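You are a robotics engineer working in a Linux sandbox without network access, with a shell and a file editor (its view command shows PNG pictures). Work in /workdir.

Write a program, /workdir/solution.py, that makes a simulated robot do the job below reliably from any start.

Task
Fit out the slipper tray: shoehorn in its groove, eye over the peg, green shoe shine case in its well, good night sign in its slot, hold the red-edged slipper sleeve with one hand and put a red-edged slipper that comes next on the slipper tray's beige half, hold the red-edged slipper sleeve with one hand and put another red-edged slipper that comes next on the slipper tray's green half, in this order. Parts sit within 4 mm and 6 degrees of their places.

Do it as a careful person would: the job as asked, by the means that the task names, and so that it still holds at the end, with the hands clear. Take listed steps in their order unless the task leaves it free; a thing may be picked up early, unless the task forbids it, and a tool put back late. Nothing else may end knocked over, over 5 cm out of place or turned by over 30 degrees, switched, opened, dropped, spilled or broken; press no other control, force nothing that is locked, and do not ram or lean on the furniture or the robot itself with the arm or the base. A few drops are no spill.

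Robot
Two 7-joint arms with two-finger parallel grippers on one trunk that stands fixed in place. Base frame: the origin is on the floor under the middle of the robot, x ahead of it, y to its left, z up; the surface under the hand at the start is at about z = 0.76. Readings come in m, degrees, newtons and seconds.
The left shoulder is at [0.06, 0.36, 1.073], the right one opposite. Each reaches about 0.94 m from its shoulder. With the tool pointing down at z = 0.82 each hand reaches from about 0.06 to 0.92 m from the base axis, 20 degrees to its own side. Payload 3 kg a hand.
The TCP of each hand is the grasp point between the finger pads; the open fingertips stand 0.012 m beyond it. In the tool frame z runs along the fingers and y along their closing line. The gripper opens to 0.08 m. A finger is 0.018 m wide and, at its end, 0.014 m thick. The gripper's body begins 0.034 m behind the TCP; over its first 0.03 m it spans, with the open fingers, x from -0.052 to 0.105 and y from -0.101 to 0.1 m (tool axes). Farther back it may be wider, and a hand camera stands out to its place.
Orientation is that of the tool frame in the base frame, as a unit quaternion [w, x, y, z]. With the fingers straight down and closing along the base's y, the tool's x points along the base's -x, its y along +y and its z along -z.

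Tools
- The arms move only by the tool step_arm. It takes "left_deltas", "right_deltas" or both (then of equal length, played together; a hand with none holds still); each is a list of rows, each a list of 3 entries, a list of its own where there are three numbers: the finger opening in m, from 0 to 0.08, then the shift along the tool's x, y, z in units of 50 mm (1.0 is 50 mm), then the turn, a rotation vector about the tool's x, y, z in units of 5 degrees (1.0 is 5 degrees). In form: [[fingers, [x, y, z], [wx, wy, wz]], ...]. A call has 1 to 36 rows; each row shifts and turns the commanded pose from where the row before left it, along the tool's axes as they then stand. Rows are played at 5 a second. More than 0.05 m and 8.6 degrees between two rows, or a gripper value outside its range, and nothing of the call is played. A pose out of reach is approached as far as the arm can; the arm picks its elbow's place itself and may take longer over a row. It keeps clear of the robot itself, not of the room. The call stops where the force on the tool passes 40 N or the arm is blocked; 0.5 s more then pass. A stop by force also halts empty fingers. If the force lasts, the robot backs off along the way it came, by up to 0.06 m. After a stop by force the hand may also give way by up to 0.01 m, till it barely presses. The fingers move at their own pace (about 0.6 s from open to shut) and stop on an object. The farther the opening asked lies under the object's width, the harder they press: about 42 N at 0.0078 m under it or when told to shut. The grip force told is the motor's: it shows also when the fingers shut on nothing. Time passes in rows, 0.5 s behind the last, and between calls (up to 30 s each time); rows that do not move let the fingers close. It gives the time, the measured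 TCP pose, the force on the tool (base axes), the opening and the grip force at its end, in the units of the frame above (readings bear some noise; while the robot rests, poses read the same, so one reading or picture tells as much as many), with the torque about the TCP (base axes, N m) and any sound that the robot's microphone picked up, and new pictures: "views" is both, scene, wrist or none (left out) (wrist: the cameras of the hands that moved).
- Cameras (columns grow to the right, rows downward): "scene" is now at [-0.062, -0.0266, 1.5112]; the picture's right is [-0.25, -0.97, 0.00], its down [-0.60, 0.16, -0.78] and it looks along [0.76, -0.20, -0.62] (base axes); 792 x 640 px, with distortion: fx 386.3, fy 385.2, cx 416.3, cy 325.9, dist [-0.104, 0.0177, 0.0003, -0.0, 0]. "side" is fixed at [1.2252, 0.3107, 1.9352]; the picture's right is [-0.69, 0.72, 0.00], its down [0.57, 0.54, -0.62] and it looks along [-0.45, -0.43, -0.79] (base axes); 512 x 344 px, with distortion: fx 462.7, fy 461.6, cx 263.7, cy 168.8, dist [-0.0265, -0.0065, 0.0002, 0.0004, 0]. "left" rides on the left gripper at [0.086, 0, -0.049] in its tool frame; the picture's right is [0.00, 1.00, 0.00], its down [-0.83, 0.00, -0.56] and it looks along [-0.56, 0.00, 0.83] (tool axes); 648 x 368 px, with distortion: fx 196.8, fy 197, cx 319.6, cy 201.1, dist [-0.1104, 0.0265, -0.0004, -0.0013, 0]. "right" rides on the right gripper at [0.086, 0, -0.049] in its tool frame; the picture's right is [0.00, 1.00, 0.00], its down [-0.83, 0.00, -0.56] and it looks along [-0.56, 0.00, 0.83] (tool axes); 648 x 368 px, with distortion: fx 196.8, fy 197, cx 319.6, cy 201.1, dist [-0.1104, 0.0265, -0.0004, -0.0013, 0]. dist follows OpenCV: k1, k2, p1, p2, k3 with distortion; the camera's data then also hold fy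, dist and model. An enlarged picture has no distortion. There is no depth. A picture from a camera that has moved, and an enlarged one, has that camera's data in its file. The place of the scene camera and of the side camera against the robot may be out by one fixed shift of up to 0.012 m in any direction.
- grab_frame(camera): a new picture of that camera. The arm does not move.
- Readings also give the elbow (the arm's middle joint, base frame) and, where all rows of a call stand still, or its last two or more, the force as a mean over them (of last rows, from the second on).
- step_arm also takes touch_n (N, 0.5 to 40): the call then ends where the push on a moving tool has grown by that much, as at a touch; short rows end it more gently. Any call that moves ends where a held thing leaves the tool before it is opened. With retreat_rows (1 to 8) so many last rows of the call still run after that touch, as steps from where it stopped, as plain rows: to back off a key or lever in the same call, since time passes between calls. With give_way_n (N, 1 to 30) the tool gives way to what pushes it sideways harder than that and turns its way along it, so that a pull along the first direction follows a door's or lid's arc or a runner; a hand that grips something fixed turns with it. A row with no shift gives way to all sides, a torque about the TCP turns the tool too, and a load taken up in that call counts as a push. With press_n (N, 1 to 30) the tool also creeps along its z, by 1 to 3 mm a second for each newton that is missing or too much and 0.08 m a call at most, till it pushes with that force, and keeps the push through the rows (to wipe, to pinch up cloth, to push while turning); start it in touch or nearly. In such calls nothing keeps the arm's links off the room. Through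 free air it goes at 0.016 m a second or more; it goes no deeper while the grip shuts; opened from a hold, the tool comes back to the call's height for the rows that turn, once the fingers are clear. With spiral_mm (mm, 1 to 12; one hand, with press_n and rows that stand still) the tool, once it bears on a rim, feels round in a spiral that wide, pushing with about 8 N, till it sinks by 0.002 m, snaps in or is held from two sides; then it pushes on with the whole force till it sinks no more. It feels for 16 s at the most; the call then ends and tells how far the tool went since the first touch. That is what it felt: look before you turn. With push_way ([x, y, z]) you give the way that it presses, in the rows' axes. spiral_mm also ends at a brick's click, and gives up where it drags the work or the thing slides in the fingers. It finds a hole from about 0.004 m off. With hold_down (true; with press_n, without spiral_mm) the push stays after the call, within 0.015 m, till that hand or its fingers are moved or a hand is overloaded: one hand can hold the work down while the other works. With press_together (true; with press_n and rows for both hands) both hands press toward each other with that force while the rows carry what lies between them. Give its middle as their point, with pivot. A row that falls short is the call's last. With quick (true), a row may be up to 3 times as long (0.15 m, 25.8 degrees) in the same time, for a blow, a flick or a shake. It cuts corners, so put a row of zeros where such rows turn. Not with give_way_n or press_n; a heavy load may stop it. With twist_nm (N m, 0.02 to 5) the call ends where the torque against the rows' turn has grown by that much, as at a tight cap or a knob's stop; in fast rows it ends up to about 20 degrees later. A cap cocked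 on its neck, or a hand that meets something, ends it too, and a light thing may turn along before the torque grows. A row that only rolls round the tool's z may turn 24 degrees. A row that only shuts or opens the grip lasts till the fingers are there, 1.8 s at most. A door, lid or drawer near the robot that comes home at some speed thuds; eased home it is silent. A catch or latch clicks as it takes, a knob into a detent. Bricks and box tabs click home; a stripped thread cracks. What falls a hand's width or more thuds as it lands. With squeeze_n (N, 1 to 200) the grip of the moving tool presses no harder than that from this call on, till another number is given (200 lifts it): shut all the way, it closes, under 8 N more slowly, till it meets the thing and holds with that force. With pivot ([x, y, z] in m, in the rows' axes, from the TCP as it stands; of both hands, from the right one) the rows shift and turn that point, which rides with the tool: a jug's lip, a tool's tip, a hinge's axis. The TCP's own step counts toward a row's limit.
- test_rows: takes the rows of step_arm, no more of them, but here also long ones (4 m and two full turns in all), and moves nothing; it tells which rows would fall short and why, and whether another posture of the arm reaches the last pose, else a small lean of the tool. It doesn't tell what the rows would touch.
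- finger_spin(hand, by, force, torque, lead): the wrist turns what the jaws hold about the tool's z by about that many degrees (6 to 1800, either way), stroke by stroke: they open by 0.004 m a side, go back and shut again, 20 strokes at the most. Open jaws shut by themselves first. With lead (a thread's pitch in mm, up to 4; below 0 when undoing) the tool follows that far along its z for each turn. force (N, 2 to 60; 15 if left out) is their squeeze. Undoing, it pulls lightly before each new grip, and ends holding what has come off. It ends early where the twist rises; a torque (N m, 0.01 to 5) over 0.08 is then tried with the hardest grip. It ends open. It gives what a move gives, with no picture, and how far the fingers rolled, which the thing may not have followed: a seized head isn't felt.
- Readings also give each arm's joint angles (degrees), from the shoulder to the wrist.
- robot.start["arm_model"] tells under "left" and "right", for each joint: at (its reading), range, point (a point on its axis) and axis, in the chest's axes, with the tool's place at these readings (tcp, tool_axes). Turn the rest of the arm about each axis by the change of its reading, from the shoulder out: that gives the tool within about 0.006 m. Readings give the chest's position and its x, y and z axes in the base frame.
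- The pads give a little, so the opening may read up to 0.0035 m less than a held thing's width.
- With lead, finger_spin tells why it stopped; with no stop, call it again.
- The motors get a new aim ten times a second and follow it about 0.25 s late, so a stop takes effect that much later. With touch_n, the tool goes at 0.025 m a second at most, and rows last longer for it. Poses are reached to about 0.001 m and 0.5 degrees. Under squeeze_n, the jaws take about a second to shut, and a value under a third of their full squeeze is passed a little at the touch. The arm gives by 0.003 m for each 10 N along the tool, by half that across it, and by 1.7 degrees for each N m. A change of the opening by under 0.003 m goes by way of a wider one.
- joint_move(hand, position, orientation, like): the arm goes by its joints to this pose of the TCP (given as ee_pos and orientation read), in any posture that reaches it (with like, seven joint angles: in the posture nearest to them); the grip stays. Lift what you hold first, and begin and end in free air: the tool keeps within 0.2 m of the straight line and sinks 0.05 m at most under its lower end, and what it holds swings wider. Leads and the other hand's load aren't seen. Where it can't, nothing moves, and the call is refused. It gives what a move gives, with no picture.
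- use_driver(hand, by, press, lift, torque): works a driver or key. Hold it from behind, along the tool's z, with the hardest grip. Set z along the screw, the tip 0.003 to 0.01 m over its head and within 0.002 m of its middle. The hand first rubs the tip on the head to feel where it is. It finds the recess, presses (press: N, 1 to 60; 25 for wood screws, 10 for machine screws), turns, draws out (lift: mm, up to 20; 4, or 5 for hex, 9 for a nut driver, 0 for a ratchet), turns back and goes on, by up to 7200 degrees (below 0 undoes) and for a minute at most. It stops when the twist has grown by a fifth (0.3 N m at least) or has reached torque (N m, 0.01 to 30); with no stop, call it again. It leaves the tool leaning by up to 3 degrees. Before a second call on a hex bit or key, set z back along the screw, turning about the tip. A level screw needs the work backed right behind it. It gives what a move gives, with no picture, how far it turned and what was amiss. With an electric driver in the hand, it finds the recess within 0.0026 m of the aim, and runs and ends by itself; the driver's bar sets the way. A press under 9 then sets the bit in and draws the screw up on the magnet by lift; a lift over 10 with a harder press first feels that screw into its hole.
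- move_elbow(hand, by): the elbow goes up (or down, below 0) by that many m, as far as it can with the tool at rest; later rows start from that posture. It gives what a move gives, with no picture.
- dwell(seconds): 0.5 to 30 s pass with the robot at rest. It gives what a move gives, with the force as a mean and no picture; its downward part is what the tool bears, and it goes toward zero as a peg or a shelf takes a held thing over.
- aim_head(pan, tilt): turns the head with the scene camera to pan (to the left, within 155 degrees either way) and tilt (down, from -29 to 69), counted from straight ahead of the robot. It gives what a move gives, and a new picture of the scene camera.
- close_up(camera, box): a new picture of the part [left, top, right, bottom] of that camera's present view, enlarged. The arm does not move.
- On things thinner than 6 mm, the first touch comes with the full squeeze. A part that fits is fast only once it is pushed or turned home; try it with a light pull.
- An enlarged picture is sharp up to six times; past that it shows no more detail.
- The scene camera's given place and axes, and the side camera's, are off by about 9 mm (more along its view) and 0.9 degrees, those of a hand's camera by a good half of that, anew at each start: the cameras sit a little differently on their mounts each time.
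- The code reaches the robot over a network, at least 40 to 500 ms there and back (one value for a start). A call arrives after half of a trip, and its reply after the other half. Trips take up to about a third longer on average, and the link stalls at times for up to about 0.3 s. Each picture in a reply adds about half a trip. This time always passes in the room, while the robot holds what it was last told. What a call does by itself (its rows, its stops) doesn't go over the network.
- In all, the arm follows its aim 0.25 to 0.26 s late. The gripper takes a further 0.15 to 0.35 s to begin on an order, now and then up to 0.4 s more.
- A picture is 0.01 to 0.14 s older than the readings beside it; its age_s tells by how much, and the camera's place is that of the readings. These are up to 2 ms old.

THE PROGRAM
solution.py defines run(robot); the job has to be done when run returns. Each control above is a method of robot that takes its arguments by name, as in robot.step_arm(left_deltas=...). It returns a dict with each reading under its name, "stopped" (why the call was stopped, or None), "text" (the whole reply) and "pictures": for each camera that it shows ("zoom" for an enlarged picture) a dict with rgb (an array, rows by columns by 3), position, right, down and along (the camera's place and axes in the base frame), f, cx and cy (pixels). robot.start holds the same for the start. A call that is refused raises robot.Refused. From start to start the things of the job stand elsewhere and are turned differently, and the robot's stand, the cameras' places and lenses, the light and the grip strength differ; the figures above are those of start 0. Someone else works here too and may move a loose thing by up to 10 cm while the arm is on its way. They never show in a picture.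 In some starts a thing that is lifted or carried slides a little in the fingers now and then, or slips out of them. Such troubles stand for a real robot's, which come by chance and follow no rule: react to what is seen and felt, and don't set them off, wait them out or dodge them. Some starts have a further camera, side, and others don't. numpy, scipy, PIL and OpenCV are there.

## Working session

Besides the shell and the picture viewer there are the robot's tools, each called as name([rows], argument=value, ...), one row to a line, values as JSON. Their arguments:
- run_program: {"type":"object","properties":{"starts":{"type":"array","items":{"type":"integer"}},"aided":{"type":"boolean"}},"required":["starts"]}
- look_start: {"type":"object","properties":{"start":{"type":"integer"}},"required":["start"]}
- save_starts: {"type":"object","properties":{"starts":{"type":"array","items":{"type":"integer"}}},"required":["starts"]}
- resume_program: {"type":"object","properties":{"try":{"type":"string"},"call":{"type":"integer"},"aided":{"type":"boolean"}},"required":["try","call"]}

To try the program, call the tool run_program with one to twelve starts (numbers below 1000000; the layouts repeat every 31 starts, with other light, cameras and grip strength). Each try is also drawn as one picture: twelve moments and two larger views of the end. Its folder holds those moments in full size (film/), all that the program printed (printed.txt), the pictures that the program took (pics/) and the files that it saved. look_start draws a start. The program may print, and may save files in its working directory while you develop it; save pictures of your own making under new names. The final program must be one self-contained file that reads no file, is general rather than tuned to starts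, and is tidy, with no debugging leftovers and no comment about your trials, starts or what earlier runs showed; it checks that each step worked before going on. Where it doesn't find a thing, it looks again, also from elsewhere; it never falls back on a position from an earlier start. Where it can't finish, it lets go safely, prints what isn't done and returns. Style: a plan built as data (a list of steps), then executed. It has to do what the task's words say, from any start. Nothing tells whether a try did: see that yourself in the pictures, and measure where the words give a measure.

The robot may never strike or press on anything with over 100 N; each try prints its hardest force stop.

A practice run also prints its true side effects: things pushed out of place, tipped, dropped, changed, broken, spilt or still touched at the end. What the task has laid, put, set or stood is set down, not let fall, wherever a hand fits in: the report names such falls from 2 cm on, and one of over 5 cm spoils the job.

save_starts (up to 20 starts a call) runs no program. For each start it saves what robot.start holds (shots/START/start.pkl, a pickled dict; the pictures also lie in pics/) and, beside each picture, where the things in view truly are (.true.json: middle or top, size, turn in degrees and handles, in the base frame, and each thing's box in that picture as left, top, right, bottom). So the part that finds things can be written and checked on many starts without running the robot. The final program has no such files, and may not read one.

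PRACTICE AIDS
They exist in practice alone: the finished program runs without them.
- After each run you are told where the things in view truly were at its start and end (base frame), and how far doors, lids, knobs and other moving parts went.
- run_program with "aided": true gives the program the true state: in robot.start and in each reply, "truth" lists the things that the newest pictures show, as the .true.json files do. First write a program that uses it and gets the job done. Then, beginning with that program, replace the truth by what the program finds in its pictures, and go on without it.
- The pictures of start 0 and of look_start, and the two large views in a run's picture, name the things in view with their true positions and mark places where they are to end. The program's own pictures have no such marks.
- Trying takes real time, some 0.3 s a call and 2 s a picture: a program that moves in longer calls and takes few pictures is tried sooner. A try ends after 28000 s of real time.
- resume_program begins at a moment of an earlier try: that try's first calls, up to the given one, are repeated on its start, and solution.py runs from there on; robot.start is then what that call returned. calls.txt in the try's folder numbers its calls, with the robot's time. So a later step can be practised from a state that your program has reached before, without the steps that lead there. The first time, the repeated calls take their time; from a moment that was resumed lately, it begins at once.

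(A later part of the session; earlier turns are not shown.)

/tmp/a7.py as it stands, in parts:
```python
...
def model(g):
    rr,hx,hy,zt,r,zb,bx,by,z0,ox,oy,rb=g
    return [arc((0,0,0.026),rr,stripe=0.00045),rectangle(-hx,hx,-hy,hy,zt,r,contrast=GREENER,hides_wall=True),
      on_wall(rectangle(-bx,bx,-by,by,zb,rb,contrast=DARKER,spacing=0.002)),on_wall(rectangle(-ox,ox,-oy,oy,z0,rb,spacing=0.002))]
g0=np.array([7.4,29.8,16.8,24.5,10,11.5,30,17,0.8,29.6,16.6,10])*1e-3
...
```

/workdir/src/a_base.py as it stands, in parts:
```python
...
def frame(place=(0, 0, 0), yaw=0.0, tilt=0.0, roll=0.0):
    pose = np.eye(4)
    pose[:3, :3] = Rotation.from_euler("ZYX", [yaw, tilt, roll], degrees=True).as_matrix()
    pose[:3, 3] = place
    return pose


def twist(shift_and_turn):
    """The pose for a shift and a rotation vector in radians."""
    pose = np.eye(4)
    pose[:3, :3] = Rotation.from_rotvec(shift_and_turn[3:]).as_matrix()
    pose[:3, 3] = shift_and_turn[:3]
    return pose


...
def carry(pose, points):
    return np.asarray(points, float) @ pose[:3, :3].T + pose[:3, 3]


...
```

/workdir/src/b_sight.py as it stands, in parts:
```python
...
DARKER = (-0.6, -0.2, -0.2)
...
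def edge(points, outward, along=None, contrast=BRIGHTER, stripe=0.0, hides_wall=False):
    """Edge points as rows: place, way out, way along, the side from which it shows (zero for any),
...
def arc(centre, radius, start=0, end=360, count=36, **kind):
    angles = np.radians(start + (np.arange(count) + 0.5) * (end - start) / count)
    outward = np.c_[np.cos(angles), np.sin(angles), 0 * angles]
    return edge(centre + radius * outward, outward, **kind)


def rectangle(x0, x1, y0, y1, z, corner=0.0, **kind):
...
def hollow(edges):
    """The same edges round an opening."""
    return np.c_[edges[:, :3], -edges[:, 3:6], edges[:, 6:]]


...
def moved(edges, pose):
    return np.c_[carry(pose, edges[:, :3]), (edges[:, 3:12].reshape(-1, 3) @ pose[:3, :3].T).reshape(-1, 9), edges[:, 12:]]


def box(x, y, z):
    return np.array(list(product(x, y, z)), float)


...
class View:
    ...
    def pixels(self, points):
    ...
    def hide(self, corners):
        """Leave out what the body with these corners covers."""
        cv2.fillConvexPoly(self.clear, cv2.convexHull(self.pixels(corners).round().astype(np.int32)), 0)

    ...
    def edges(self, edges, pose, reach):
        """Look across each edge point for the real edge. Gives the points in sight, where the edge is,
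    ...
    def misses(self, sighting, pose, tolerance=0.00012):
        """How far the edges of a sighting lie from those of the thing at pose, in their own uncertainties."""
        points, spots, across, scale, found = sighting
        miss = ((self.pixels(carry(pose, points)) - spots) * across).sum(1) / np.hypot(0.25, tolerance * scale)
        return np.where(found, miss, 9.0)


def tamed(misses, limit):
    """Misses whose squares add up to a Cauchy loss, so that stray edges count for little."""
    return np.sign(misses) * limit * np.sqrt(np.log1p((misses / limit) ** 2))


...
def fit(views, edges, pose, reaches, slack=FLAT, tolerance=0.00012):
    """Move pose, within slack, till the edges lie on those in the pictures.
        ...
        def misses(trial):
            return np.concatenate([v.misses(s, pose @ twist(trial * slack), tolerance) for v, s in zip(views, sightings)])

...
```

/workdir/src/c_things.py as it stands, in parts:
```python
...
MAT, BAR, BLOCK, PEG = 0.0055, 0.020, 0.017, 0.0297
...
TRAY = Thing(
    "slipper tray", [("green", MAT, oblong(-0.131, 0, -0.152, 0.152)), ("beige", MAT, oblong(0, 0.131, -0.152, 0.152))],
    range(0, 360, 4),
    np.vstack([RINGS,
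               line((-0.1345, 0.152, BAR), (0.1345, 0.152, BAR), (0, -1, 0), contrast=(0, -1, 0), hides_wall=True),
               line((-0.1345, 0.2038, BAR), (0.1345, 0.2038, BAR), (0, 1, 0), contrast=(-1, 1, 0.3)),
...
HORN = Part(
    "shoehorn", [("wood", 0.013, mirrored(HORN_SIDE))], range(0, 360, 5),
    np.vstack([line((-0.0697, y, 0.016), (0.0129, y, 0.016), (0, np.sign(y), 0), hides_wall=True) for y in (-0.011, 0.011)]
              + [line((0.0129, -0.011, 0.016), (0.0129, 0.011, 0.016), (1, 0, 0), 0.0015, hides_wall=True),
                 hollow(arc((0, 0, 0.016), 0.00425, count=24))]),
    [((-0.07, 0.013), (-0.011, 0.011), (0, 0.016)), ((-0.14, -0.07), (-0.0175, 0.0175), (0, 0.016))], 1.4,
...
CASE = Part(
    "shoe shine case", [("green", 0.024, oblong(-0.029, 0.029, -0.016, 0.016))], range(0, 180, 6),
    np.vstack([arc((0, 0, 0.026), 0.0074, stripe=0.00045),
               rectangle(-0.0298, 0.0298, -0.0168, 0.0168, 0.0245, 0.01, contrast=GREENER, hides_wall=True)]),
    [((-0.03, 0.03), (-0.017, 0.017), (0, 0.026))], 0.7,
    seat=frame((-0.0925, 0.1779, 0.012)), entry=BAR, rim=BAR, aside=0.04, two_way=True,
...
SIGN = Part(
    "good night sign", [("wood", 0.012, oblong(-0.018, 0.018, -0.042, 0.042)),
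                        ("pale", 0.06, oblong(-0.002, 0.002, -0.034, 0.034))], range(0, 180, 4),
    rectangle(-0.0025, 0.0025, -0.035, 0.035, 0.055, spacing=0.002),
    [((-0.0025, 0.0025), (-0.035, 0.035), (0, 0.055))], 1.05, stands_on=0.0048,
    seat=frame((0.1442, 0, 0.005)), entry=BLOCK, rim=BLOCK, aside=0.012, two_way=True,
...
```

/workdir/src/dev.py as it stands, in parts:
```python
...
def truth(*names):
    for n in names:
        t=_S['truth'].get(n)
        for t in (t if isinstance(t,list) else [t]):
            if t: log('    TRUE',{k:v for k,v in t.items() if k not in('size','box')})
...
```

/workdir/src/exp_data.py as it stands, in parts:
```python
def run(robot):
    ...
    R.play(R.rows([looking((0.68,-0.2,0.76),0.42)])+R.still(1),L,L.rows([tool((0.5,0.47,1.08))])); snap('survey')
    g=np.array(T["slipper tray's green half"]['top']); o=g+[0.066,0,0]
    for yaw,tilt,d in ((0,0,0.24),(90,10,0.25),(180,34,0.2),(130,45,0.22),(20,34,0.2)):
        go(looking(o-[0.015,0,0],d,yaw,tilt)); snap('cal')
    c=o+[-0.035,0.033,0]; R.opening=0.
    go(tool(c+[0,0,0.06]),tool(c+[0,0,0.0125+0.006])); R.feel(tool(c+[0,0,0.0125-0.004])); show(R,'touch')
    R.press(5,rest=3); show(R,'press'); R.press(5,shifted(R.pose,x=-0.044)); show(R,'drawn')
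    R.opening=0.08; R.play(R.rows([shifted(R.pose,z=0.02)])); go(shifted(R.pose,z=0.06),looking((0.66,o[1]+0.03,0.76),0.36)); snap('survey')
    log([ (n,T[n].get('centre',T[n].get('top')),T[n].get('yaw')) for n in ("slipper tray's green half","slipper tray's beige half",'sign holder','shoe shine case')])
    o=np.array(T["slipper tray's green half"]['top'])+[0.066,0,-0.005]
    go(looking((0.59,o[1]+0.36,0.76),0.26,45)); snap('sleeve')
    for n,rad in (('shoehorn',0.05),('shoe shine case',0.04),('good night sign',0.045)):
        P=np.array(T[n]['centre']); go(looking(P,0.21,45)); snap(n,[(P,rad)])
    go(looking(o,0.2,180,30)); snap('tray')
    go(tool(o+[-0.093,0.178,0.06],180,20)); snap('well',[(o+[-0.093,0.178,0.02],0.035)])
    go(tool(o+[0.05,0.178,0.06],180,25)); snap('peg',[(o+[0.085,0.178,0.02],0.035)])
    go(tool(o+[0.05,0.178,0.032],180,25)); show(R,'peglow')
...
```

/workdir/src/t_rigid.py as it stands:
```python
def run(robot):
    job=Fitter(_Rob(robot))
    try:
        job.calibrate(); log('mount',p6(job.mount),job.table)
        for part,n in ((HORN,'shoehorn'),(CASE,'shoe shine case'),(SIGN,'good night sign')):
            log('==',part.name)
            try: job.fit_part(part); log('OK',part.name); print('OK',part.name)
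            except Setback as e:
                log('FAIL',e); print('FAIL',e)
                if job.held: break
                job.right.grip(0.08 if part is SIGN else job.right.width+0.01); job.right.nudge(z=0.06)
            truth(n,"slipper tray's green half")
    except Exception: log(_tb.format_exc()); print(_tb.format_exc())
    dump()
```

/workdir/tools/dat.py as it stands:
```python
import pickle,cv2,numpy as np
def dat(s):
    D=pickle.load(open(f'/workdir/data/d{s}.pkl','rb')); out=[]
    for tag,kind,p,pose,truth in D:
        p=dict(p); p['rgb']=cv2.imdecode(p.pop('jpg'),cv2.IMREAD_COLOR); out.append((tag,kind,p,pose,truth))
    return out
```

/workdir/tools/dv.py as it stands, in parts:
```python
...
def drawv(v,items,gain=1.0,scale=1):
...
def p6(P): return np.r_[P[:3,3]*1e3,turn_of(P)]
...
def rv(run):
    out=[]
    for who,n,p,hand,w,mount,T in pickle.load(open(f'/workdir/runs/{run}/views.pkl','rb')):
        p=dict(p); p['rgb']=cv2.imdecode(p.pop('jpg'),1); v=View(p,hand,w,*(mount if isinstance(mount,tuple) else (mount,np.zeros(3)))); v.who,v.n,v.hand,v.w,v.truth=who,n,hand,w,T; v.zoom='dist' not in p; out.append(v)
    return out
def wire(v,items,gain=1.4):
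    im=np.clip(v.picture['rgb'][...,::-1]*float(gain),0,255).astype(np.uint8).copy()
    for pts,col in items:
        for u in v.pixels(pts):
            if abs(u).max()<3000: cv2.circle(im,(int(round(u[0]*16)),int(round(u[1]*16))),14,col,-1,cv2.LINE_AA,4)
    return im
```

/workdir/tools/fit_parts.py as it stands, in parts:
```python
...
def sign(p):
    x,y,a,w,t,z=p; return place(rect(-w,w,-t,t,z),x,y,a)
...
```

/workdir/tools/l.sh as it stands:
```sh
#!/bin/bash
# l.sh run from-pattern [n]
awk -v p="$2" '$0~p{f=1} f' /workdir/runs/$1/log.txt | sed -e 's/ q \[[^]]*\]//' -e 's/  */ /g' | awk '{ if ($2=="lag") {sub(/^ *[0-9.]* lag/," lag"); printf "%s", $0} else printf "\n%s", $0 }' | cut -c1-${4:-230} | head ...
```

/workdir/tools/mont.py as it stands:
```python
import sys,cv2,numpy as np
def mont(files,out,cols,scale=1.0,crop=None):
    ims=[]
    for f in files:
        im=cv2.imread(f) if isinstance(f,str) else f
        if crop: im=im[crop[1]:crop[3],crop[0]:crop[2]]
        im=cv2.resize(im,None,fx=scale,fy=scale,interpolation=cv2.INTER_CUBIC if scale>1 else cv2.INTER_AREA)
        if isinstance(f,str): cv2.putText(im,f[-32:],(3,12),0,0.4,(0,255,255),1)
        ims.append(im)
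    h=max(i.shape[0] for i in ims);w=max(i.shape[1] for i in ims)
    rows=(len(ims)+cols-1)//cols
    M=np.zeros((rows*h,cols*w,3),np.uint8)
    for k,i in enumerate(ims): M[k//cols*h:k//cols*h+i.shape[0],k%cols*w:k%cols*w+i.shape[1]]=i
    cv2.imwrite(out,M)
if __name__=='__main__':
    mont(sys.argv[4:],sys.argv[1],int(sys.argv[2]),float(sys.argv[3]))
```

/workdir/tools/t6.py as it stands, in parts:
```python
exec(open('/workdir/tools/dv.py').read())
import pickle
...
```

View /workdir/view/m.png

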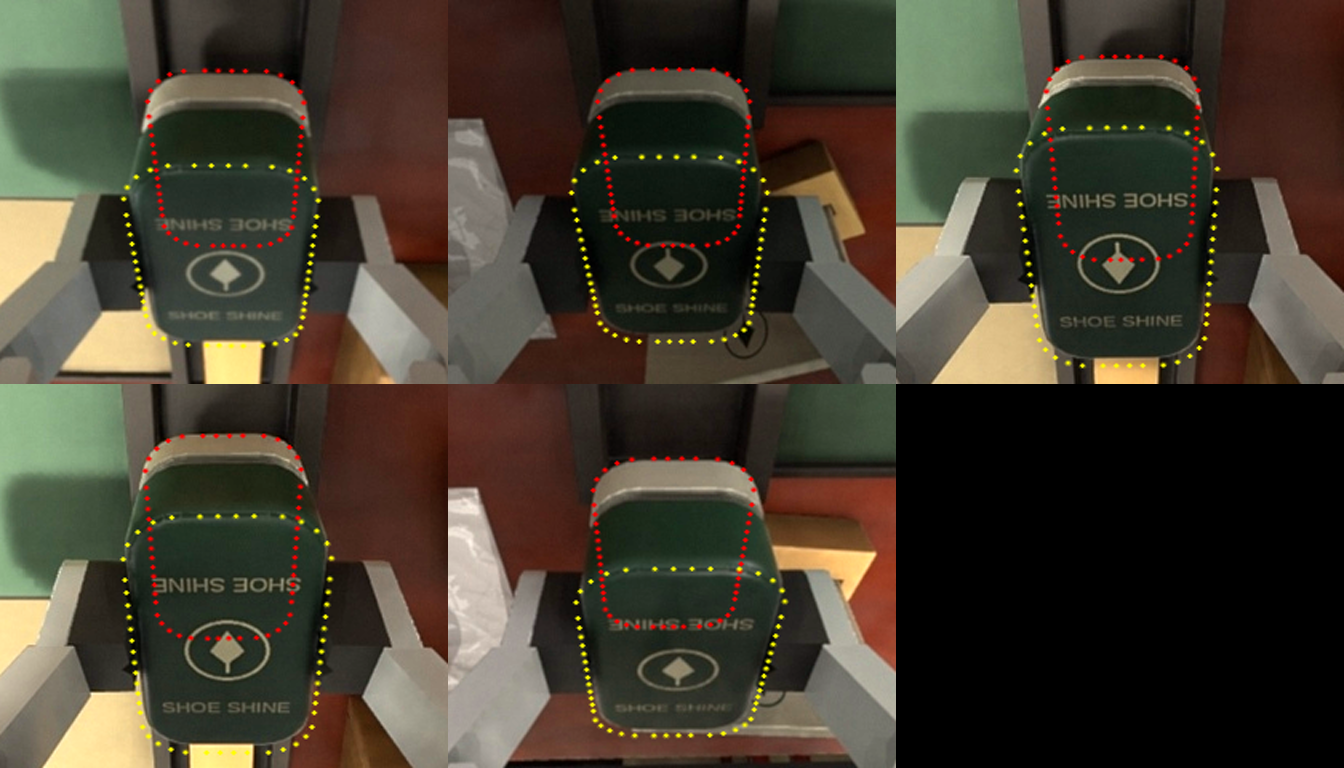

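```bash
cd /workdir; sed -i 's/,spacing=0.002))/))/g' /tmp/a7.py; time python3 /tmp/a7.py
```

```text
17
[ 7.23 29.62 16.26 23.86  9.96 11.61 29.97 16.62  0.11 29.91 17.01 10.38]
[ 7.25 29.64 16.26 23.8   9.9  11.74 29.95 16.59  0.15 29.93 16.95 10.22]
[ 7.25 29.64 16.26 23.77  9.91 11.76 29.95 16.59  0.14 29.92 16.95 10.19]
[ 7.25 29.63 16.26 23.78  9.91 11.76 29.95 16.58  0.14 29.92 16.95 10.17]
examine ['36/36', '39/42', '7/8', '0/0'] [-0.15 -0.26  0.39  0.05  0.02 -0.08]
gauge ['36/36', '6/17', '17/18', '18/18'] [-0.21 -0.39  0.55  0.06 -0.    0.04]
gauge ['36/36', '12/20', '18/18', '18/18'] [-0.23 -0.16  0.38  0.01 -0.06  0.05]
examine ['36/36', '40/42', '16/16', '2/2'] [ 0.3   0.01  0.09 -0.    0.06  0.09]
examine ['36/36', '41/43', '15/17', '0/0'] [ 0.44  0.13 -0.03 -0.01  0.07  0.05]
examine ['36/36', '41/43', '16/17', '0/0'] [ 0.46  0.14  0.01 -0.01  0.08  0.06]
examine ['36/36', '41/43', '16/17', '0/0'] [ 0.45  0.13  0.02 -0.01  0.07  0.04]
gauge ['36/36', '19/35', '17/17', '17/17'] [-0.02 -0.57 -0.19  0.07  0.02  0.07]
gauge ['36/36', '18/35', '16/17', '17/17'] [ 0.09 -0.4   0.2   0.03  0.07  0.1 ]
examine ['36/36', '34/43', '4/16', '3/3'] [ 0.38  0.12 -0.06  0.    0.11 -0.  ]
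gauge ['36/36', '27/34', '17/17', '16/16'] [ 0.46 -0.22 -0.07  0.03  0.13  0.  ]
gauge ['36/36', '21/32', '17/17', '16/16'] [ 0.97 -0.07  0.62  0.01  0.04  0.02]
examine ['36/36', '35/43', '13/16', '1/1'] [ 0.61 -0.14  0.11  0.03  0.06  0.03]
gauge ['36/36', '22/31', '16/16', '16/16'] [ 0.49 -0.02  0.34  0.    0.14  0.1 ]
examine ['36/36', '42/42', '17/17', '0/0'] [ 0.37 -0.1  -0.2   0.04  0.02  0.05]
gauge ['36/36', '11/33', '16/18', '17/17'] [-0.01 -0.21  0.33  0.04  0.12 -0.08]
gauge ['36/36', '16/33', '7/18', '17/17'] [-0.05 -0.41  0.45  0.07  0.1  -0.11]
real	0m13.601s
user	0m18.489s
sys	0m0.096s
```

```bash
cd /workdir; cat > tools/gf.py <<'E'
# generic geometry fit
exec(open('/workdir/tools/dv.py').read())
def fixline(n):
    global line
    def line(a,b,o,spacing=0.003,**k): return edge(np.linspace(a,b,n+2)[1:-1],o,np.subtract(b,a)/norm(np.subtract(b,a)),**k)
def gfit(obs,model,g0,gs,sl,reaches=(0.002,0.001,0.001)):
    g0=np.array(g0)*1e-3; gs=np.array(gs)*1e-3; m=len(g0); n=len(obs); x=np.zeros(m+6*n); sl=np.array(sl)
    from scipy.sparse import lil_matrix
    for reach in reaches:
        S=[]; E=np.vstack(model(g0+x[:m]*gs))
        for i,(vs,P) in enumerate(obs):
            Q=P@twist(x[m+6*i:m+6+6*i]*sl)
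            for v in vs:
                sg=v.edges(E,Q,reach); idx=np.array([np.argmin(norm(E[:,:3]-p,axis=1)) for p in sg[0]],int); S.append((i,v,sg,idx))
        def res(x,split=False):
            E=np.vstack(model(g0+x[:m]*gs))
            out=[v.misses((E[idx,:3],)+sg[1:],obs[i][1]@twist(x[m+6*i:m+6+6*i]*sl)) for i,v,sg,idx in S]
            return out if split else np.r_[0.3*tamed(np.concatenate(out),1.5),x]
        J=lil_matrix((len(res(x)),len(x)),dtype=int); r=0
        for i,v,sg,idx in S: J[r:r+len(idx),:m]=1; J[r:r+len(idx),m+6*i:m+6+6*i]=1; r+=len(idx)
        for k in range(len(x)): J[r+k,k]=1
        x=least_squares(res,x,max_nfev=15,jac_sparsity=J).x
    print('geom',(g0+x[:m]*gs)*1e3)
    ends=np.cumsum([0]+[len(a) for a in model(g0)]); I=np.concatenate([s[3] for s in S]); R=np.concatenate(res(x,True))
    print('agree',['%d/%d'%((abs(R[(I>=a)&(I<b)])<2.5).sum(),((I>=a)&(I<b)).sum()) for a,b in zip(ends,ends[1:])])
    D=np.array([p6(twist(x[m+6*i:m+6+6*i]*sl)) for i in range(n)]); print('pose mean',D.mean(0),'sd',D.std(0))
    return g0+x[:m]*gs,[obs[i][1]@twist(x[m+6*i:m+6+6*i]*sl) for i in range(n)]
def groups(runs):
    for run in runs:
        G={}
        for v in rv(run): G.setdefault(v.n,[]).append(v)
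        for vs in G.values(): yield run,vs
def true_tray(T):
    g,b=T.get("slipper tray's green half"),T.get("slipper tray's beige half")
    if not g or not b: return None
    g,b=np.array(g['top']),np.array(b['top']); c=(g+b)/2
    return frame((c[0]+0.0005,c[1],0.76),np.degrees(np.arctan2(*(b-g)[1::-1])))
E
cat > /tmp/a8.py <<'E'
exec(open('/workdir/tools/gf.py').read())
runs=[os.path.basename(r) for r in glob.glob('runs/021_*')]
obs=[]
for run,vs in groups(runs):
    v=vs[0]
    if v.who not in('gauge','is_seated','draw_tray'): continue
    P=true_tray(v.truth)
    if P is None: continue
    for n,part in(('shoehorn',HORN),('shoe shine case',CASE),('good night sign',SIGN)):
        t=v.truth.get(n)
        if t:
            Q=frame((*t['centre'][:2],t['foot_top_z'][0]),t['yaw']+90)
            sx,sy,sz=np.array(t['size'])/2+0.001
            for w in vs: w.hide(carry(Q,box((-sy,sy),(-sx,sx),(0,2*sz))))
    P,sh=fit(vs,TRAY.edges,P,(0.004,0.002,0.001),(0.01,0.01,0.0002,0.0005,0.0005,0.05))
    if sh>0.75: obs.append((vs,P))
print(len(obs)); obs=obs[::1][:45]
fixline(14)
def model(g):
    rr,rz,b0,b1,mx,w0,w1,w2,w3,g0_,g1,g2,g3,s0,s1,s2,px,py,pr,bz,sz=g
    L=[np.vstack([arc((x,0,rz),rr,stripe=0.001) for x in(-0.066,0.066)]),
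       line((-0.1345,b0,bz),(0.1345,b0,bz),(0,-1,0),contrast=(0,-1,0),hides_wall=True),line((-0.1345,b1,bz),(0.1345,b1,bz),(0,1,0),contrast=(-1,1,0.3)),
       line((-mx,-0.15,0.0057),(-mx,0.15,0.0057),(-1,0,0)),line((mx,-0.15,0.0057),(mx,0.15,0.0057),(1,0,0))]
    for R in (hollow(rectangle(w0,w1,w2,w3,bz)),hollow(rectangle(g0_,g1,g2,g3,bz)),hollow(rectangle(s0,s1,-s2,s2,sz))): L+=np.split(R,4)
    return L+[arc((px,py,PEG),pr,count=12,contrast=(1,0.5,-0.5))]
g,P=gfit(obs,model,[24,5.8,152,203.8,130.8,-123.8,-61.3,159.5,196.3,-46.3,122.4,158.5,197.2,140.6,147.8,36,104,177.8,1.6,20,17],[.3,.3]+[1]*17+[.4,.4],[.001,.001,.0003,.0005,.0005,.01])
E
time python3 /tmp/a8.py
```

```text
58
geom [  23.97    5.75  152.04  203.87  130.71 -124.25  -61.33  159.66  196.28  -46.35  122.31  158.87  197.15  140.62  147.61   35.93  104.    177.8     1.6    19.81   16.86]
agree ['2260/2294', '161/193', '312/348', '291/299', '138/141', '441/538', '540/540', '361/364', '366/504', '166/168', '138/138', '340/340', '207/207', '111/112', '209/210', '178/178', '184/186', '0/0']
pose mean [-0.02 -0.05  0.01  0.   -0.   -0.03] sd [0.08 0.08 0.11 0.01 0.01 0.04]
real	0m12.070s
user	0m11.969s
sys	0m0.240s
```

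```bash
cd /workdir; cat > /tmp/a9.py <<'E'
exec(open('/workdir/tools/gf.py').read())
runs=[os.path.basename(r) for r in glob.glob('runs/021_*')]
fixline(14)
obs=[]; ims=[]
for run,vs in groups(runs):
    v=vs[0]; t=v.truth.get('shoehorn')
    if not t or v.who not in('gauge','examine','is_seated') or norm(np.array(t['centre'][:2])-v.hand[:2,3])>0.03: continue
    P=frame((*t['centre'][:2],t['centre'][2]-0.008),t['yaw']+90)@frame((0.0635,0,0))
    print(run,v.who,t['size'],t['tilt'],t['yaw'],end=' ')
    Q,sh=fit(vs,HORN.edges,P,(0.003,0.0015,0.001),(0.001,0.001,0.0003,0.003,0.003,0.01)); print('%.2f'%sh,p6(inv(P)@Q))
    if sh>0.7 and t['tilt']<1: obs.append((vs,P))
    if v.who=='is_seated':
        T,_=fit(vs,TRAY.edges,true_tray(v.truth),(0.003,0.0015,0.001),(0.01,0.01,0.0002,0.0005,0.0005,0.05))
        w=vs[1]; im=wire(w,[(carry(T,arc((0.104,0.1779,PEG),0.003)[:,:3]),(0,0,255)),(carry(Q,arc((0,0,0.016),0.00425)[:,:3]),(0,255,255))]); c=w.pixels(carry(T,[(0.104,0.1779,0.029)]))[0].astype(int)
        ims.append(im[max(c[1]-40,0):c[1]+40,c[0]-40:c[0]+40])
def model(g):
    hw,e,r,z=g
    return [line((-0.0697, y, z), (e, y, z), (0, np.sign(y), 0), hides_wall=True) for y in (-hw, hw)]+[line((e,-hw,z),(e,hw,z),(1,0,0),hides_wall=True),hollow(arc((0,0,z),r,count=24))]
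gfit(obs,model,[11,12.9,4.25,16],[1,1,1,1],[.001,.0003,.0003,.003,.003,.006])
mont(ims,'view/m.png',5,3)
E
time python3 /tmp/a9.py
```

```text
021_start21 examine [0.035, 0.152, 0.016] 0 145.0 1.00 [-1.1   0.27 -0.19 -0.01 -0.03  0.49]
021_start21 gauge [0.035, 0.152, 0.016] 0 -91.0 0.87 [-0.81  0.63 -0.12 -0.01 -0.    0.51]
021_start21 is_seated [0.035, 0.152, 0.016] 0 -91.0 0.99 [ 0.22 -0.39 -0.05 -0.   -0.01  0.04]
021_start11 examine [0.035, 0.152, 0.016] 0 -81.0 1.00 [ 0.15 -0.14 -0.29 -0.    0.01 -0.09]
021_start11 gauge [0.035, 0.152, 0.016] 0 -90.0 0.88 [-1.28 -0.09 -0.18 -0.   -0.01 -0.08]
021_start11 is_seated [0.035, 0.152, 0.016] 0 -91.0 1.00 [-0.83  0.82 -0.15 -0.01 -0.01  0.51]
021_start6 examine [0.035, 0.152, 0.016] 0 -12.0 1.00 [-0.11  0.48 -0.37 -0.03 -0.03  0.17]
021_start6 examine [0.035, 0.152, 0.016] 0 179.0 0.95 [-0.56  0.11 -0.48 -0.   -0.06  0.43]
021_start6 gauge [0.035, 0.152, 0.016] 0 -91.0 0.87 [-0.78  0.17 -0.24 -0.01 -0.06  0.53]
021_start6 gauge [0.035, 0.152, 0.016] 6 -90.0 0.47 [-1.27 -0.35  0.46  0.    0.03 -0.98]
021_start13 examine [0.035, 0.152, 0.016] 0 -165.0 0.99 [-0.77  0.09 -0.46 -0.04  0.02  0.42]
021_start13 examine [0.035, 0.152, 0.016] 0 179.0 0.98 [ 0.16  0.34 -0.35  0.01 -0.04  0.35]
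021_start13 gauge [0.035, 0.152, 0.016] 0 -91.0 0.90 [-0.65  0.32 -0.3   0.01 -0.04  0.3 ]
021_start13 gauge [0.035, 0.152, 0.016] 0 -91.0 0.91 [ 0.14  0.63 -0.69  0.02 -0.05  0.41]
021_start13 is_seated [0.035, 0.152, 0.016] 0 -91.0 1.00 [-0.32  0.52 -0.15  0.01 -0.01  0.33]
021_start28 examine [0.035, 0.152, 0.016] 0 -167.0 1.00 [-0.38 -0.06 -0.22  0.01 -0.   -0.09]
021_start28 gauge [0.035, 0.152, 0.016] 0 -92.0 0.92 [-0.57 -0.16 -0.22  0.02 -0.05  0.16]
021_start28 is_seated [0.035, 0.152, 0.016] 0 -91.0 1.00 [-0.84 -0.74  0.04  0.01  0.02 -0.32]
021_start0 examine [0.035, 0.152, 0.016] 0 -5.0 1.00 [-0.59  0.58  0.12 -0.    0.03  0.35]
021_start0 gauge [0.035, 0.152, 0.016] 0 -90.0 0.91 [ 0.04  0.3   0.46  0.   -0.01  0.31]
021_start0 is_seated [0.035, 0.152, 0.016] 0 -90.0 1.00 [-0.5  -0.14  0.16  0.01  0.04 -0.28]
geom [11.   13.    4.21 15.47]
agree ['516/547', '502/545', '560/560', '960/960']
pose mean [-0.48  0.14 -0.   -0.01 -0.    0.13] sd [0.43 0.33 0.09 0.03 0.01 0.17]
real	0m3.139s
user	0m3.198s
sys	0m0.102s
```

View /workdir/view/m.png

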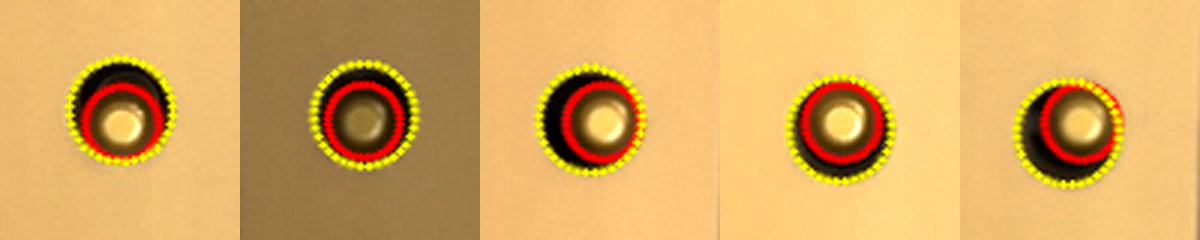

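```bash
cd /workdir; grep -H "check_tray" runs/021_*/log.txt | awk '$7<0.8' | sed 's/  */ /g' | cut -c1-150; grep -H "spot slipper tray" runs/021_*/log.txt | grep None | cut -c1-100;  grep -H "fit gauge\|is_seated" runs/021_start{21,28,11}/log.txt | sed 's/  */ /g' | cut -c6-150
```

```text
runs/021_start13/log.txt: 34.1 fit check_tray #19 share 0.57 change [-0.8 0.2 -0.1 -0. 0. -0.8] at [ 804.3 -323.6 759.3 -0. 0. -0.7]
runs/021_start13/log.txt: 73.4 fit check_tray #42 share 0.47 change [ 1.8 -0.8 -0.1 -0. 0. -0. ] at [ 806.1 -324.4 759.3 -0. 0. -0.7]
runs/021_start21/log.txt: 104.2 fit check_tray #71 share 0.69 change [-3.2 0. -0.2 -0. -0. 0. ] at [ 802. -273. 759.5 -0. -0. -0.6]
runs/021_start28/log.txt: 81.0 fit check_tray #58 share 0.79 change [ 0.4 -0.5 0.2 -0. -0. 0.2] at [ 786.4 -175.3 760.4 -0. -0. -1.5]
runs/021_start28/log.txt: 107.7 fit check_tray #79 share 0.77 change [ 0.1 -0.8 0. 0. -0. -0. ] at [ 786.6 -175.7 760.3 0. -0. -1.7]
runs/021_start6/log.txt: 31.5 fit check_tray #19 share 0.58 change [-1.2 0.7 -0.1 -0. -0. -0.6] at [ 783.8 -173.4 759.5 -0. -0. -0.4]
runs/021_start6/log.txt: 67.5 fit check_tray #43 share 0.53 change [ 2.4 -0.7 -0.1 -0. 0. 0. ] at [ 786.3 -174.1 759.4 -0. 0. -0.4]
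runs/021_start13/log.txt:  73.4     spot slipper tray None
021_start21/log.txt: 56.8 fit gauge #38 share 0.88 change [-0.2 -0.2 -1.1 0.1 -0.6 -0.1] at [867.4 -96.2 816.8 175.9 -0.6 38. ]
021_start21/log.txt: 64.2 fit is_seated #44 share 0.99 change [ 1.3 -0. 0.1 -0.5 -0. -0.3] at [911.7 -96.6 771.9 -0.5 -0. -1. ]
021_start21/log.txt: 83.5 fit gauge #55 share 0.82 change [-2.5 -0.3 0.3 -0. 0.9 -0. ] at [ 756.7 -94.3 820.6 -1.5 -167.3 -0.5]
021_start21/log.txt: 89.9 fit gauge #60 share 0.81 change [-0.8 0.2 0.3 0. -0.5 -0.1] at [ 752.2 -93.8 823.3 -0.6 -169.4 -0.2]
021_start21/log.txt: 96.5 fit gauge #65 share 0.88 change [ 0.7 0.1 -0.2 0. 0.5 -0.1] at [ 749.3 -95.1 824.4 -0.6 -168.1 -0.3]
021_start21/log.txt: 104.2 fit is_seated #71 share 0.97 change [-0.6 -0.2 -1.2 -0.7 0.9 0.4] at [713.9 -94.4 770.5 -0.6 0.9 -0.2]
021_start21/log.txt: 121.6 fit gauge #82 share 1.00 change [-1.4 -0. 0.3 0. 0.1 0.1] at [ 933.7 -274.8 825.2 169. -1.1 61.3]
021_start21/log.txt: 129.1 fit is_seated #88 share 0.89 change [ 0.8 -0.4 -0.7 -0.1 -0.3 0. ] at [ 949. -275.6 764.1 -0.1 -0.3 -0.6]
021_start28/log.txt: 45.7 fit gauge #30 share 0.91 change [-0.6 0.2 0.4 -0.1 0.5 0.2] at [840.8 4.7 813.3 174.9 -3.3 39.6]
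021_start28/log.txt: 52.6 fit is_seated #36 share 1.00 change [-1. 0.3 -0.4 0.2 0.7 0.4] at [894.4 0.2 771.9 0.2 0.7 -1.3]
021_start28/log.txt: 67.1 fit gauge #47 share 0.79 change [-1.9 0. 0.3 0. 0.7 0. ] at [ 737.9 4.1 823.1 -2.4 -167.5 -0.2]
021_start28/log.txt: 73.6 fit gauge #52 share 0.78 change [-0.1 0.1 0.3 0. -0.1 -0. ] at [ 734.1 3.9 822.9 -2.4 -168.8 -0.1]
021_start28/log.txt: 81.0 fit is_seated #58 share 0.93 change [ 0.8 -2.4 -1.3 -2.2 0.5 0.2] at [699.5 3.4 770.9 -2.2 0.5 -1.5]
021_start28/log.txt: 99.8 fit gauge #73 share 1.00 change [ 1.3 0.2 1.4 -0.2 7.8 -0.1] at [ 922.5 -180. 826.6 163.7 -1.6 72.6]
021_start28/log.txt: 107.7 fit is_seated #79 share 0.80 change [-2.2 -1.9 -1. -0.5 2. 0.1] at [ 928.5 -180.8 764.2 -0.5 2. -1.5]
021_start11/log.txt: 59.2 fit gauge #38 share 0.89 change [ 0.4 -0.3 -1.3 0.1 -1.4 -0.2] at [ 857. -145.2 817.1 176.2 0.3 36.7]
021_start11/log.txt: 67.4 fit is_seated #44 share 1.00 change [ 0.6 0.1 -0.2 0. 0.3 -0.2] at [ 913.6 -146.2 771.5 0. 0.3 -0.5]
021_start11/log.txt: 93.0 fit gauge #67 share 0.72 change [-5. -0.2 5.3 0. -0.5 0. ] at [ 671.1 -145.5 816.7 -179.6 0.4 0.4]
021_start11/log.txt: 100.8 fit gauge #72 share 0.71 change [-1.1 -0.2 0.9 0.1 -0.3 0.1] at [ 680. -145. 825.8 -179.6 0. -0.6]
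021_start11/log.txt: 108.3 fit gauge #77 share 0.22 change [-4.2 -0.1 4.3 0. -0.6 -0. ] at [ 679.2 -145.7 823.3 -179.6 -0.2 -0.4]
```

```bash
cd /workdir; tools/l.sh 021_start28 "== good" 30 190; python3 tools/mont.py view/m.png 2 1 $(ls runs/021_start28/v06[0-9]_?.jpg | tail -2) runs/021_start28/v079_?.jpg
```

```text
 81.0 == good night sign
 87.4 #60 move<travel<pick r 24 [649.6 -9.1 855.6 178.5 39.9 0.2] F [0.2, -1.4, 0.1] w79.9  lag [0.3 0.5 0.6] [-0.1 0.1 0.1]
 87.4 fit examine #62 share 0.52 change [ 1. -2.7 -0. 0. -0. -0.4] at [650.2 -12.3 765. 0. -0. -2.2]
 87.4 spot good night sign [631.2 -7.5 765. 0. -0. 178.4]
 90.2 #64 move<travel<pick r 1 [630.6 -5.7 856. 178.5 40. 0.2] F [0.9, -1.0, -0.7] w79.9  lag [-0.6 1.8 1. ] [-0.1 0. -0. ]
 90.2 fit examine #66 share 0.92 change [-0.5 -0.1 -0. 0. -0. 0.2] at [630.7 -7.5 765. 0. -0. -1.4]
 90.2 fit <genexpr> #66 share 0.84 change [ 0.8 0.5 0. 0. 0. -0.3] at [631.5 -7. 760.2 0. 0. -1.8]
 90.2 fit <genexpr> #66 share 0.24 change [-2.2 0.1 0. -0. -0. 1.3] at [618.4 -7.1 760.2 -0. -0. -0.1]
 90.2 fit <genexpr> #66 share 0.58 change [-3.8 0.4 0. -0. 0. -0. ] at [636.9 -7.3 760.2 -0. 0. -1.5]
 91.5 #67 move<pick<fit_part r 1 [629.7 -5.9 839.9 178.9 40. 0.1] F [-0.1, 0.5, 0.7] w79.9  lag [-1. 1.6 1.2] [-0.1 0. 0.3]
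 94.0 #68 feel<pick<fit_part r 9 [631.6 -7.8 804.5 178.9 39.9 0.1] F [-0.4, -0.5, -0.4] w79.9  lag [ 1.2 -0.8 -0.9] [-0.1 0.1 0.2]
 95.7 #69 grip<pick<fit_part r 2 [631.6 -7.8 804.6 178.8 39.9 0.1] F [-0.6, 0.9, -0.7] w69.7  lag [ 0.8 -0.5 -0.5] [0. 0.1 0. ]
 96.9 #70 move<nudge<pick r 3 [631.2 -7.8 820.2 178.8 39.9 0.1] F [-0.3, -0.6, 0.2] w69.7  lag [ 0.2 -0.4 -0.8] [0. 0.1 0. ]
 99.8 #71 move<travel<insert r 11 [ 920.6 -179.8 826.8 178.9 40. 0.2] F [-0.1, -0.4, -0.8] w69.7  lag [ 1.1 -0.9 1. ] [-0.1 -0.1 0. ]
 99.8 fit gauge #73 share 1.00 change [ 1.3 0.2 1.4 -0.2 7.8 -0.1] at [ 922.5 -180. 826.6 163.7 -1.6 72.6]
 99.8 fit check_tray #73 share 0.95 change [ 0.2 0.4 0.2 0. -0. -0.1] at [ 786.6 -174.9 760.5 0. -0. -1.6]
 101.7 #74 move<insert<fit_part r 3 [ 929.1 -177.8 819.7 178.5 32. -0.2] F [0.4, 0.4, -0.1] w69.7  lag [-0.7 1. 0.4] [-0.1 -0. -0. ]
 104.8 #75 feel<insert<fit_part r 11 [ 928.7 -179. 804.9 178.6 32. -0.1] F [0.0, 0.0, 1.1] w69.7 STOP stopped in row 11 (right hand): the force on the tool changed by as mu  lag [-0.9 -0.5 0
 106.3 #76 grip<let_go<insert r 2 [ 928.8 -180. 805. 178.6 32. -0.1] F [0.5, 0.0, -0.9] w78.7  lag [ 0.1 -1. 0.1] [-0. -0. 0.]
 107.7 #77 move<nudge<let_go r 3 [ 928.5 -180.5 845.5 178.6 32.2 -0.1] F [-1.2, -0.6, -0.2] w78.7  lag [-0.2 -1.2 0.6] [-0. -0.1 0. ]
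 107.7 fit is_seated #79 share 0.80 change [-2.2 -1.9 -1. -0.5 2. 0.1] at [ 928.5 -180.8 764.2 -0.5 2. -1.5]
 107.7 fit check_tray #79 share 0.77 change [ 0.1 -0.8 0. 0. -0. -0. ] at [ 786.6 -175.7 760.3 0. -0. -1.7]
 107.7 OK good night sign
 107.7 TRUE {'name': 'good night sign', 'centre': [0.931, -0.18, 0.792], 'yaw': -92.0, 'tilt': 0, 'foot_top_z': [0.765, 0.82]}
 107.7 TRUE {'name': "slipper tray's green half", 'top': [0.722, -0.174, 0.765], 'yaw': -91.0}
```

View /workdir/view/m.png

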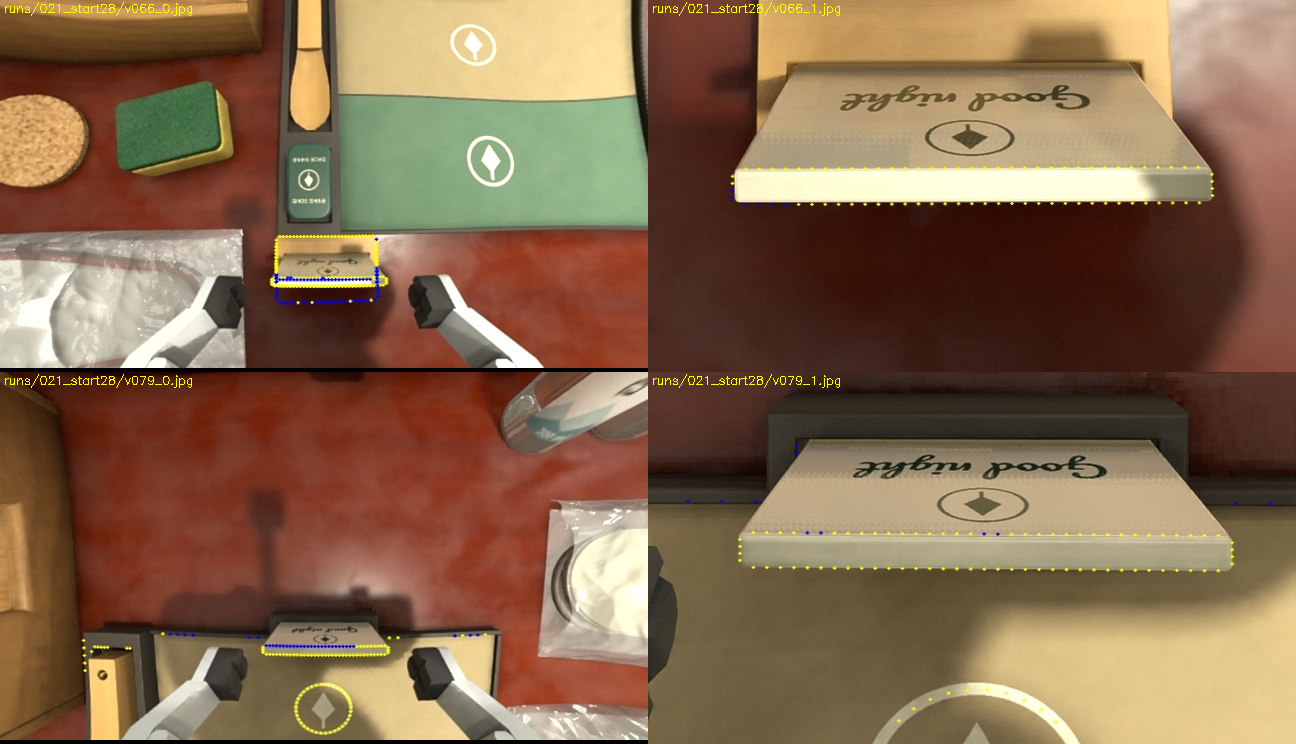

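```bash
cd /workdir; cat > /tmp/a10.py <<'E'
exec(open('/workdir/tools/gf.py').read())
runs=['021_start21','021_start28']
fixline(14)
obs=[]
PALER=(0,0.2,0.8)
def model(g):
    zc,r,hy,hx,top,bot=g
    face=frame((0.0025,0,zc),tilt=90)
    ring=moved(arc((0,0,0),r,stripe=0.0004,contrast=DARKER),face)
    return [ring,line((-hx,-0.034,top),(-hx,0.034,top),(-1,0,0),contrast=PALER)]+[line((0.002,y,0.014),(0.002,y,0.053),(0,np.sign(y),0),contrast=PALER) for y in(-hy,hy)]+[line((0.0025,-0.034,bot),(0.0025,0.034,bot),(0,0,-1),contrast=PALER)]
for run,vs in groups(runs):
    v=vs[0]; t=v.truth.get('good night sign')
    if not t or v.who not in('gauge','examine','is_seated') or norm(np.array(t['centre'][:2])-v.hand[:2,3])>0.03: continue
    P=frame(t['centre'],t['yaw']+90,-t['tilt'])@frame((0,0,-0.0275)); print(run,v.who,t)
    obs.append((vs,P))
g,Ps=gfit(obs,model,[38,8,35,2.5,55,0],[3,2,.3,.3,.1,.3],[.0004,.0004,.0003,.003,.006,.006],(0.005,0.003,0.002,0.001,0.001))
mont([drawv(vs[1],[(np.vstack(model(g)),P)],1.3) for (vs,_),P in zip(obs,Ps)][:6],'view/m.png',3,0.7)
E
time python3 /tmp/a10.py
```

```text
021_start21 examine {'name': 'good night sign', 'centre': [0.628, -0.13, 0.792], 'size': [0.07, 0.005, 0.055], 'yaw': -75.0, 'tilt': 0, 'foot_top_z': [0.765, 0.82]}
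021_start21 gauge {'name': 'good night sign', 'centre': [0.934, -0.275, 0.815], 'size': [0.07, 0.005, 0.055], 'yaw': -91.0, 'tilt': 0, 'foot_top_z': [0.787, 0.842]}
021_start21 is_seated {'name': 'good night sign', 'centre': [0.949, -0.275, 0.792], 'size': [0.07, 0.005, 0.055], 'yaw': -91.0, 'tilt': 0, 'foot_top_z': [0.765, 0.82]}
021_start28 examine {'name': 'good night sign', 'centre': [0.635, -0.007, 0.792], 'size': [0.07, 0.005, 0.055], 'yaw': -91.0, 'tilt': 8, 'foot_top_z': [0.765, 0.82]}
021_start28 examine {'name': 'good night sign', 'centre': [0.635, -0.007, 0.792], 'size': [0.07, 0.005, 0.055], 'yaw': -91.0, 'tilt': 8, 'foot_top_z': [0.765, 0.82]}
021_start28 gauge {'name': 'good night sign', 'centre': [0.924, -0.18, 0.815], 'size': [0.07, 0.005, 0.055], 'yaw': -91.0, 'tilt': 9, 'foot_top_z': [0.787, 0.842]}
021_start28 is_seated {'name': 'good night sign', 'centre': [0.931, -0.18, 0.792], 'size': [0.07, 0.005, 0.055], 'yaw': -92.0, 'tilt': 0, 'foot_top_z': [0.765, 0.82]}
geom [33.54 10.28 35.06  2.43 54.98  0.46]
agree ['101/504', '188/192', '148/161', '156/162', '55/196']
pose mean [-0.34 -0.35  0.04  0.02  0.05  0.02] sd [0.27 0.24 0.13 0.03 0.29 0.25]
real	0m2.362s
user	0m2.448s
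sys	0m0.082s
```

View /workdir/view/m.png

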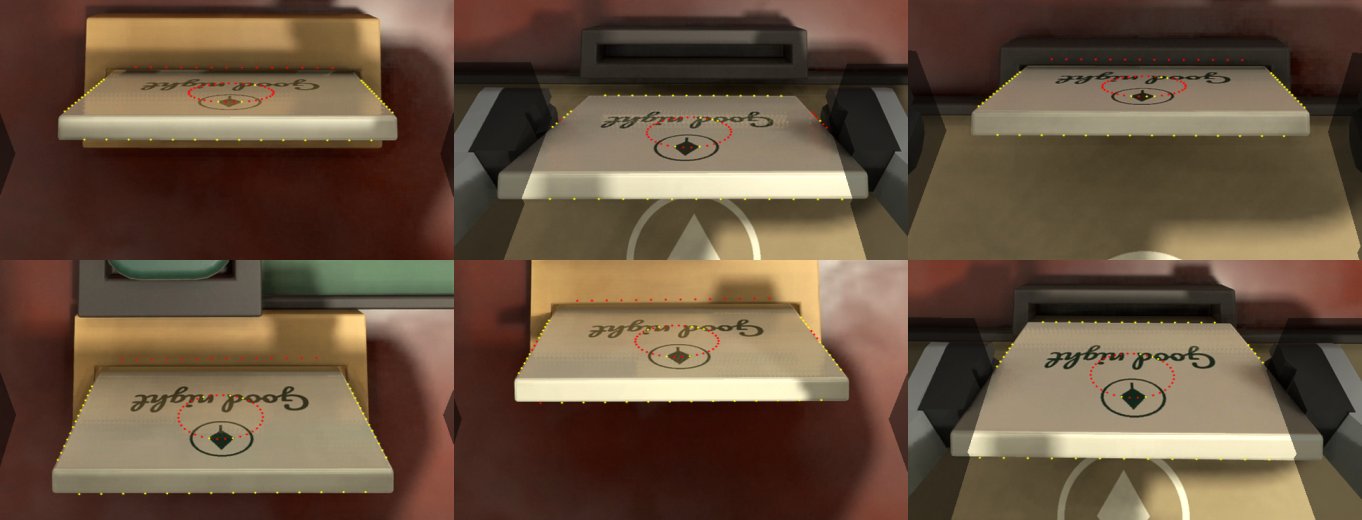

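```bash
cd /workdir; sed -i 's/\[38,8,35,2.5,55,0\]/[43,7,35,2.5,55,0]/; s/(0.005,0.003,0.002,0.001,0.001)/(0.003,0.002,0.001,0.001)/; s/^    obs.append((vs,P))/    for w in vs: w.clear[:]=1\n    obs.append((vs,P))/' /tmp/a10.py; python3 /tmp/a10.py | tail -3
```

```text
geom [43.08  6.83 35.09  2.32 54.97  0.44]
agree ['443/504', '194/196', '185/196', '192/196', '55/196']
pose mean [-0.36 -0.33  0.03  0.   -0.08  0.03] sd [0.3  0.29 0.25 0.04 0.24 0.28]
```

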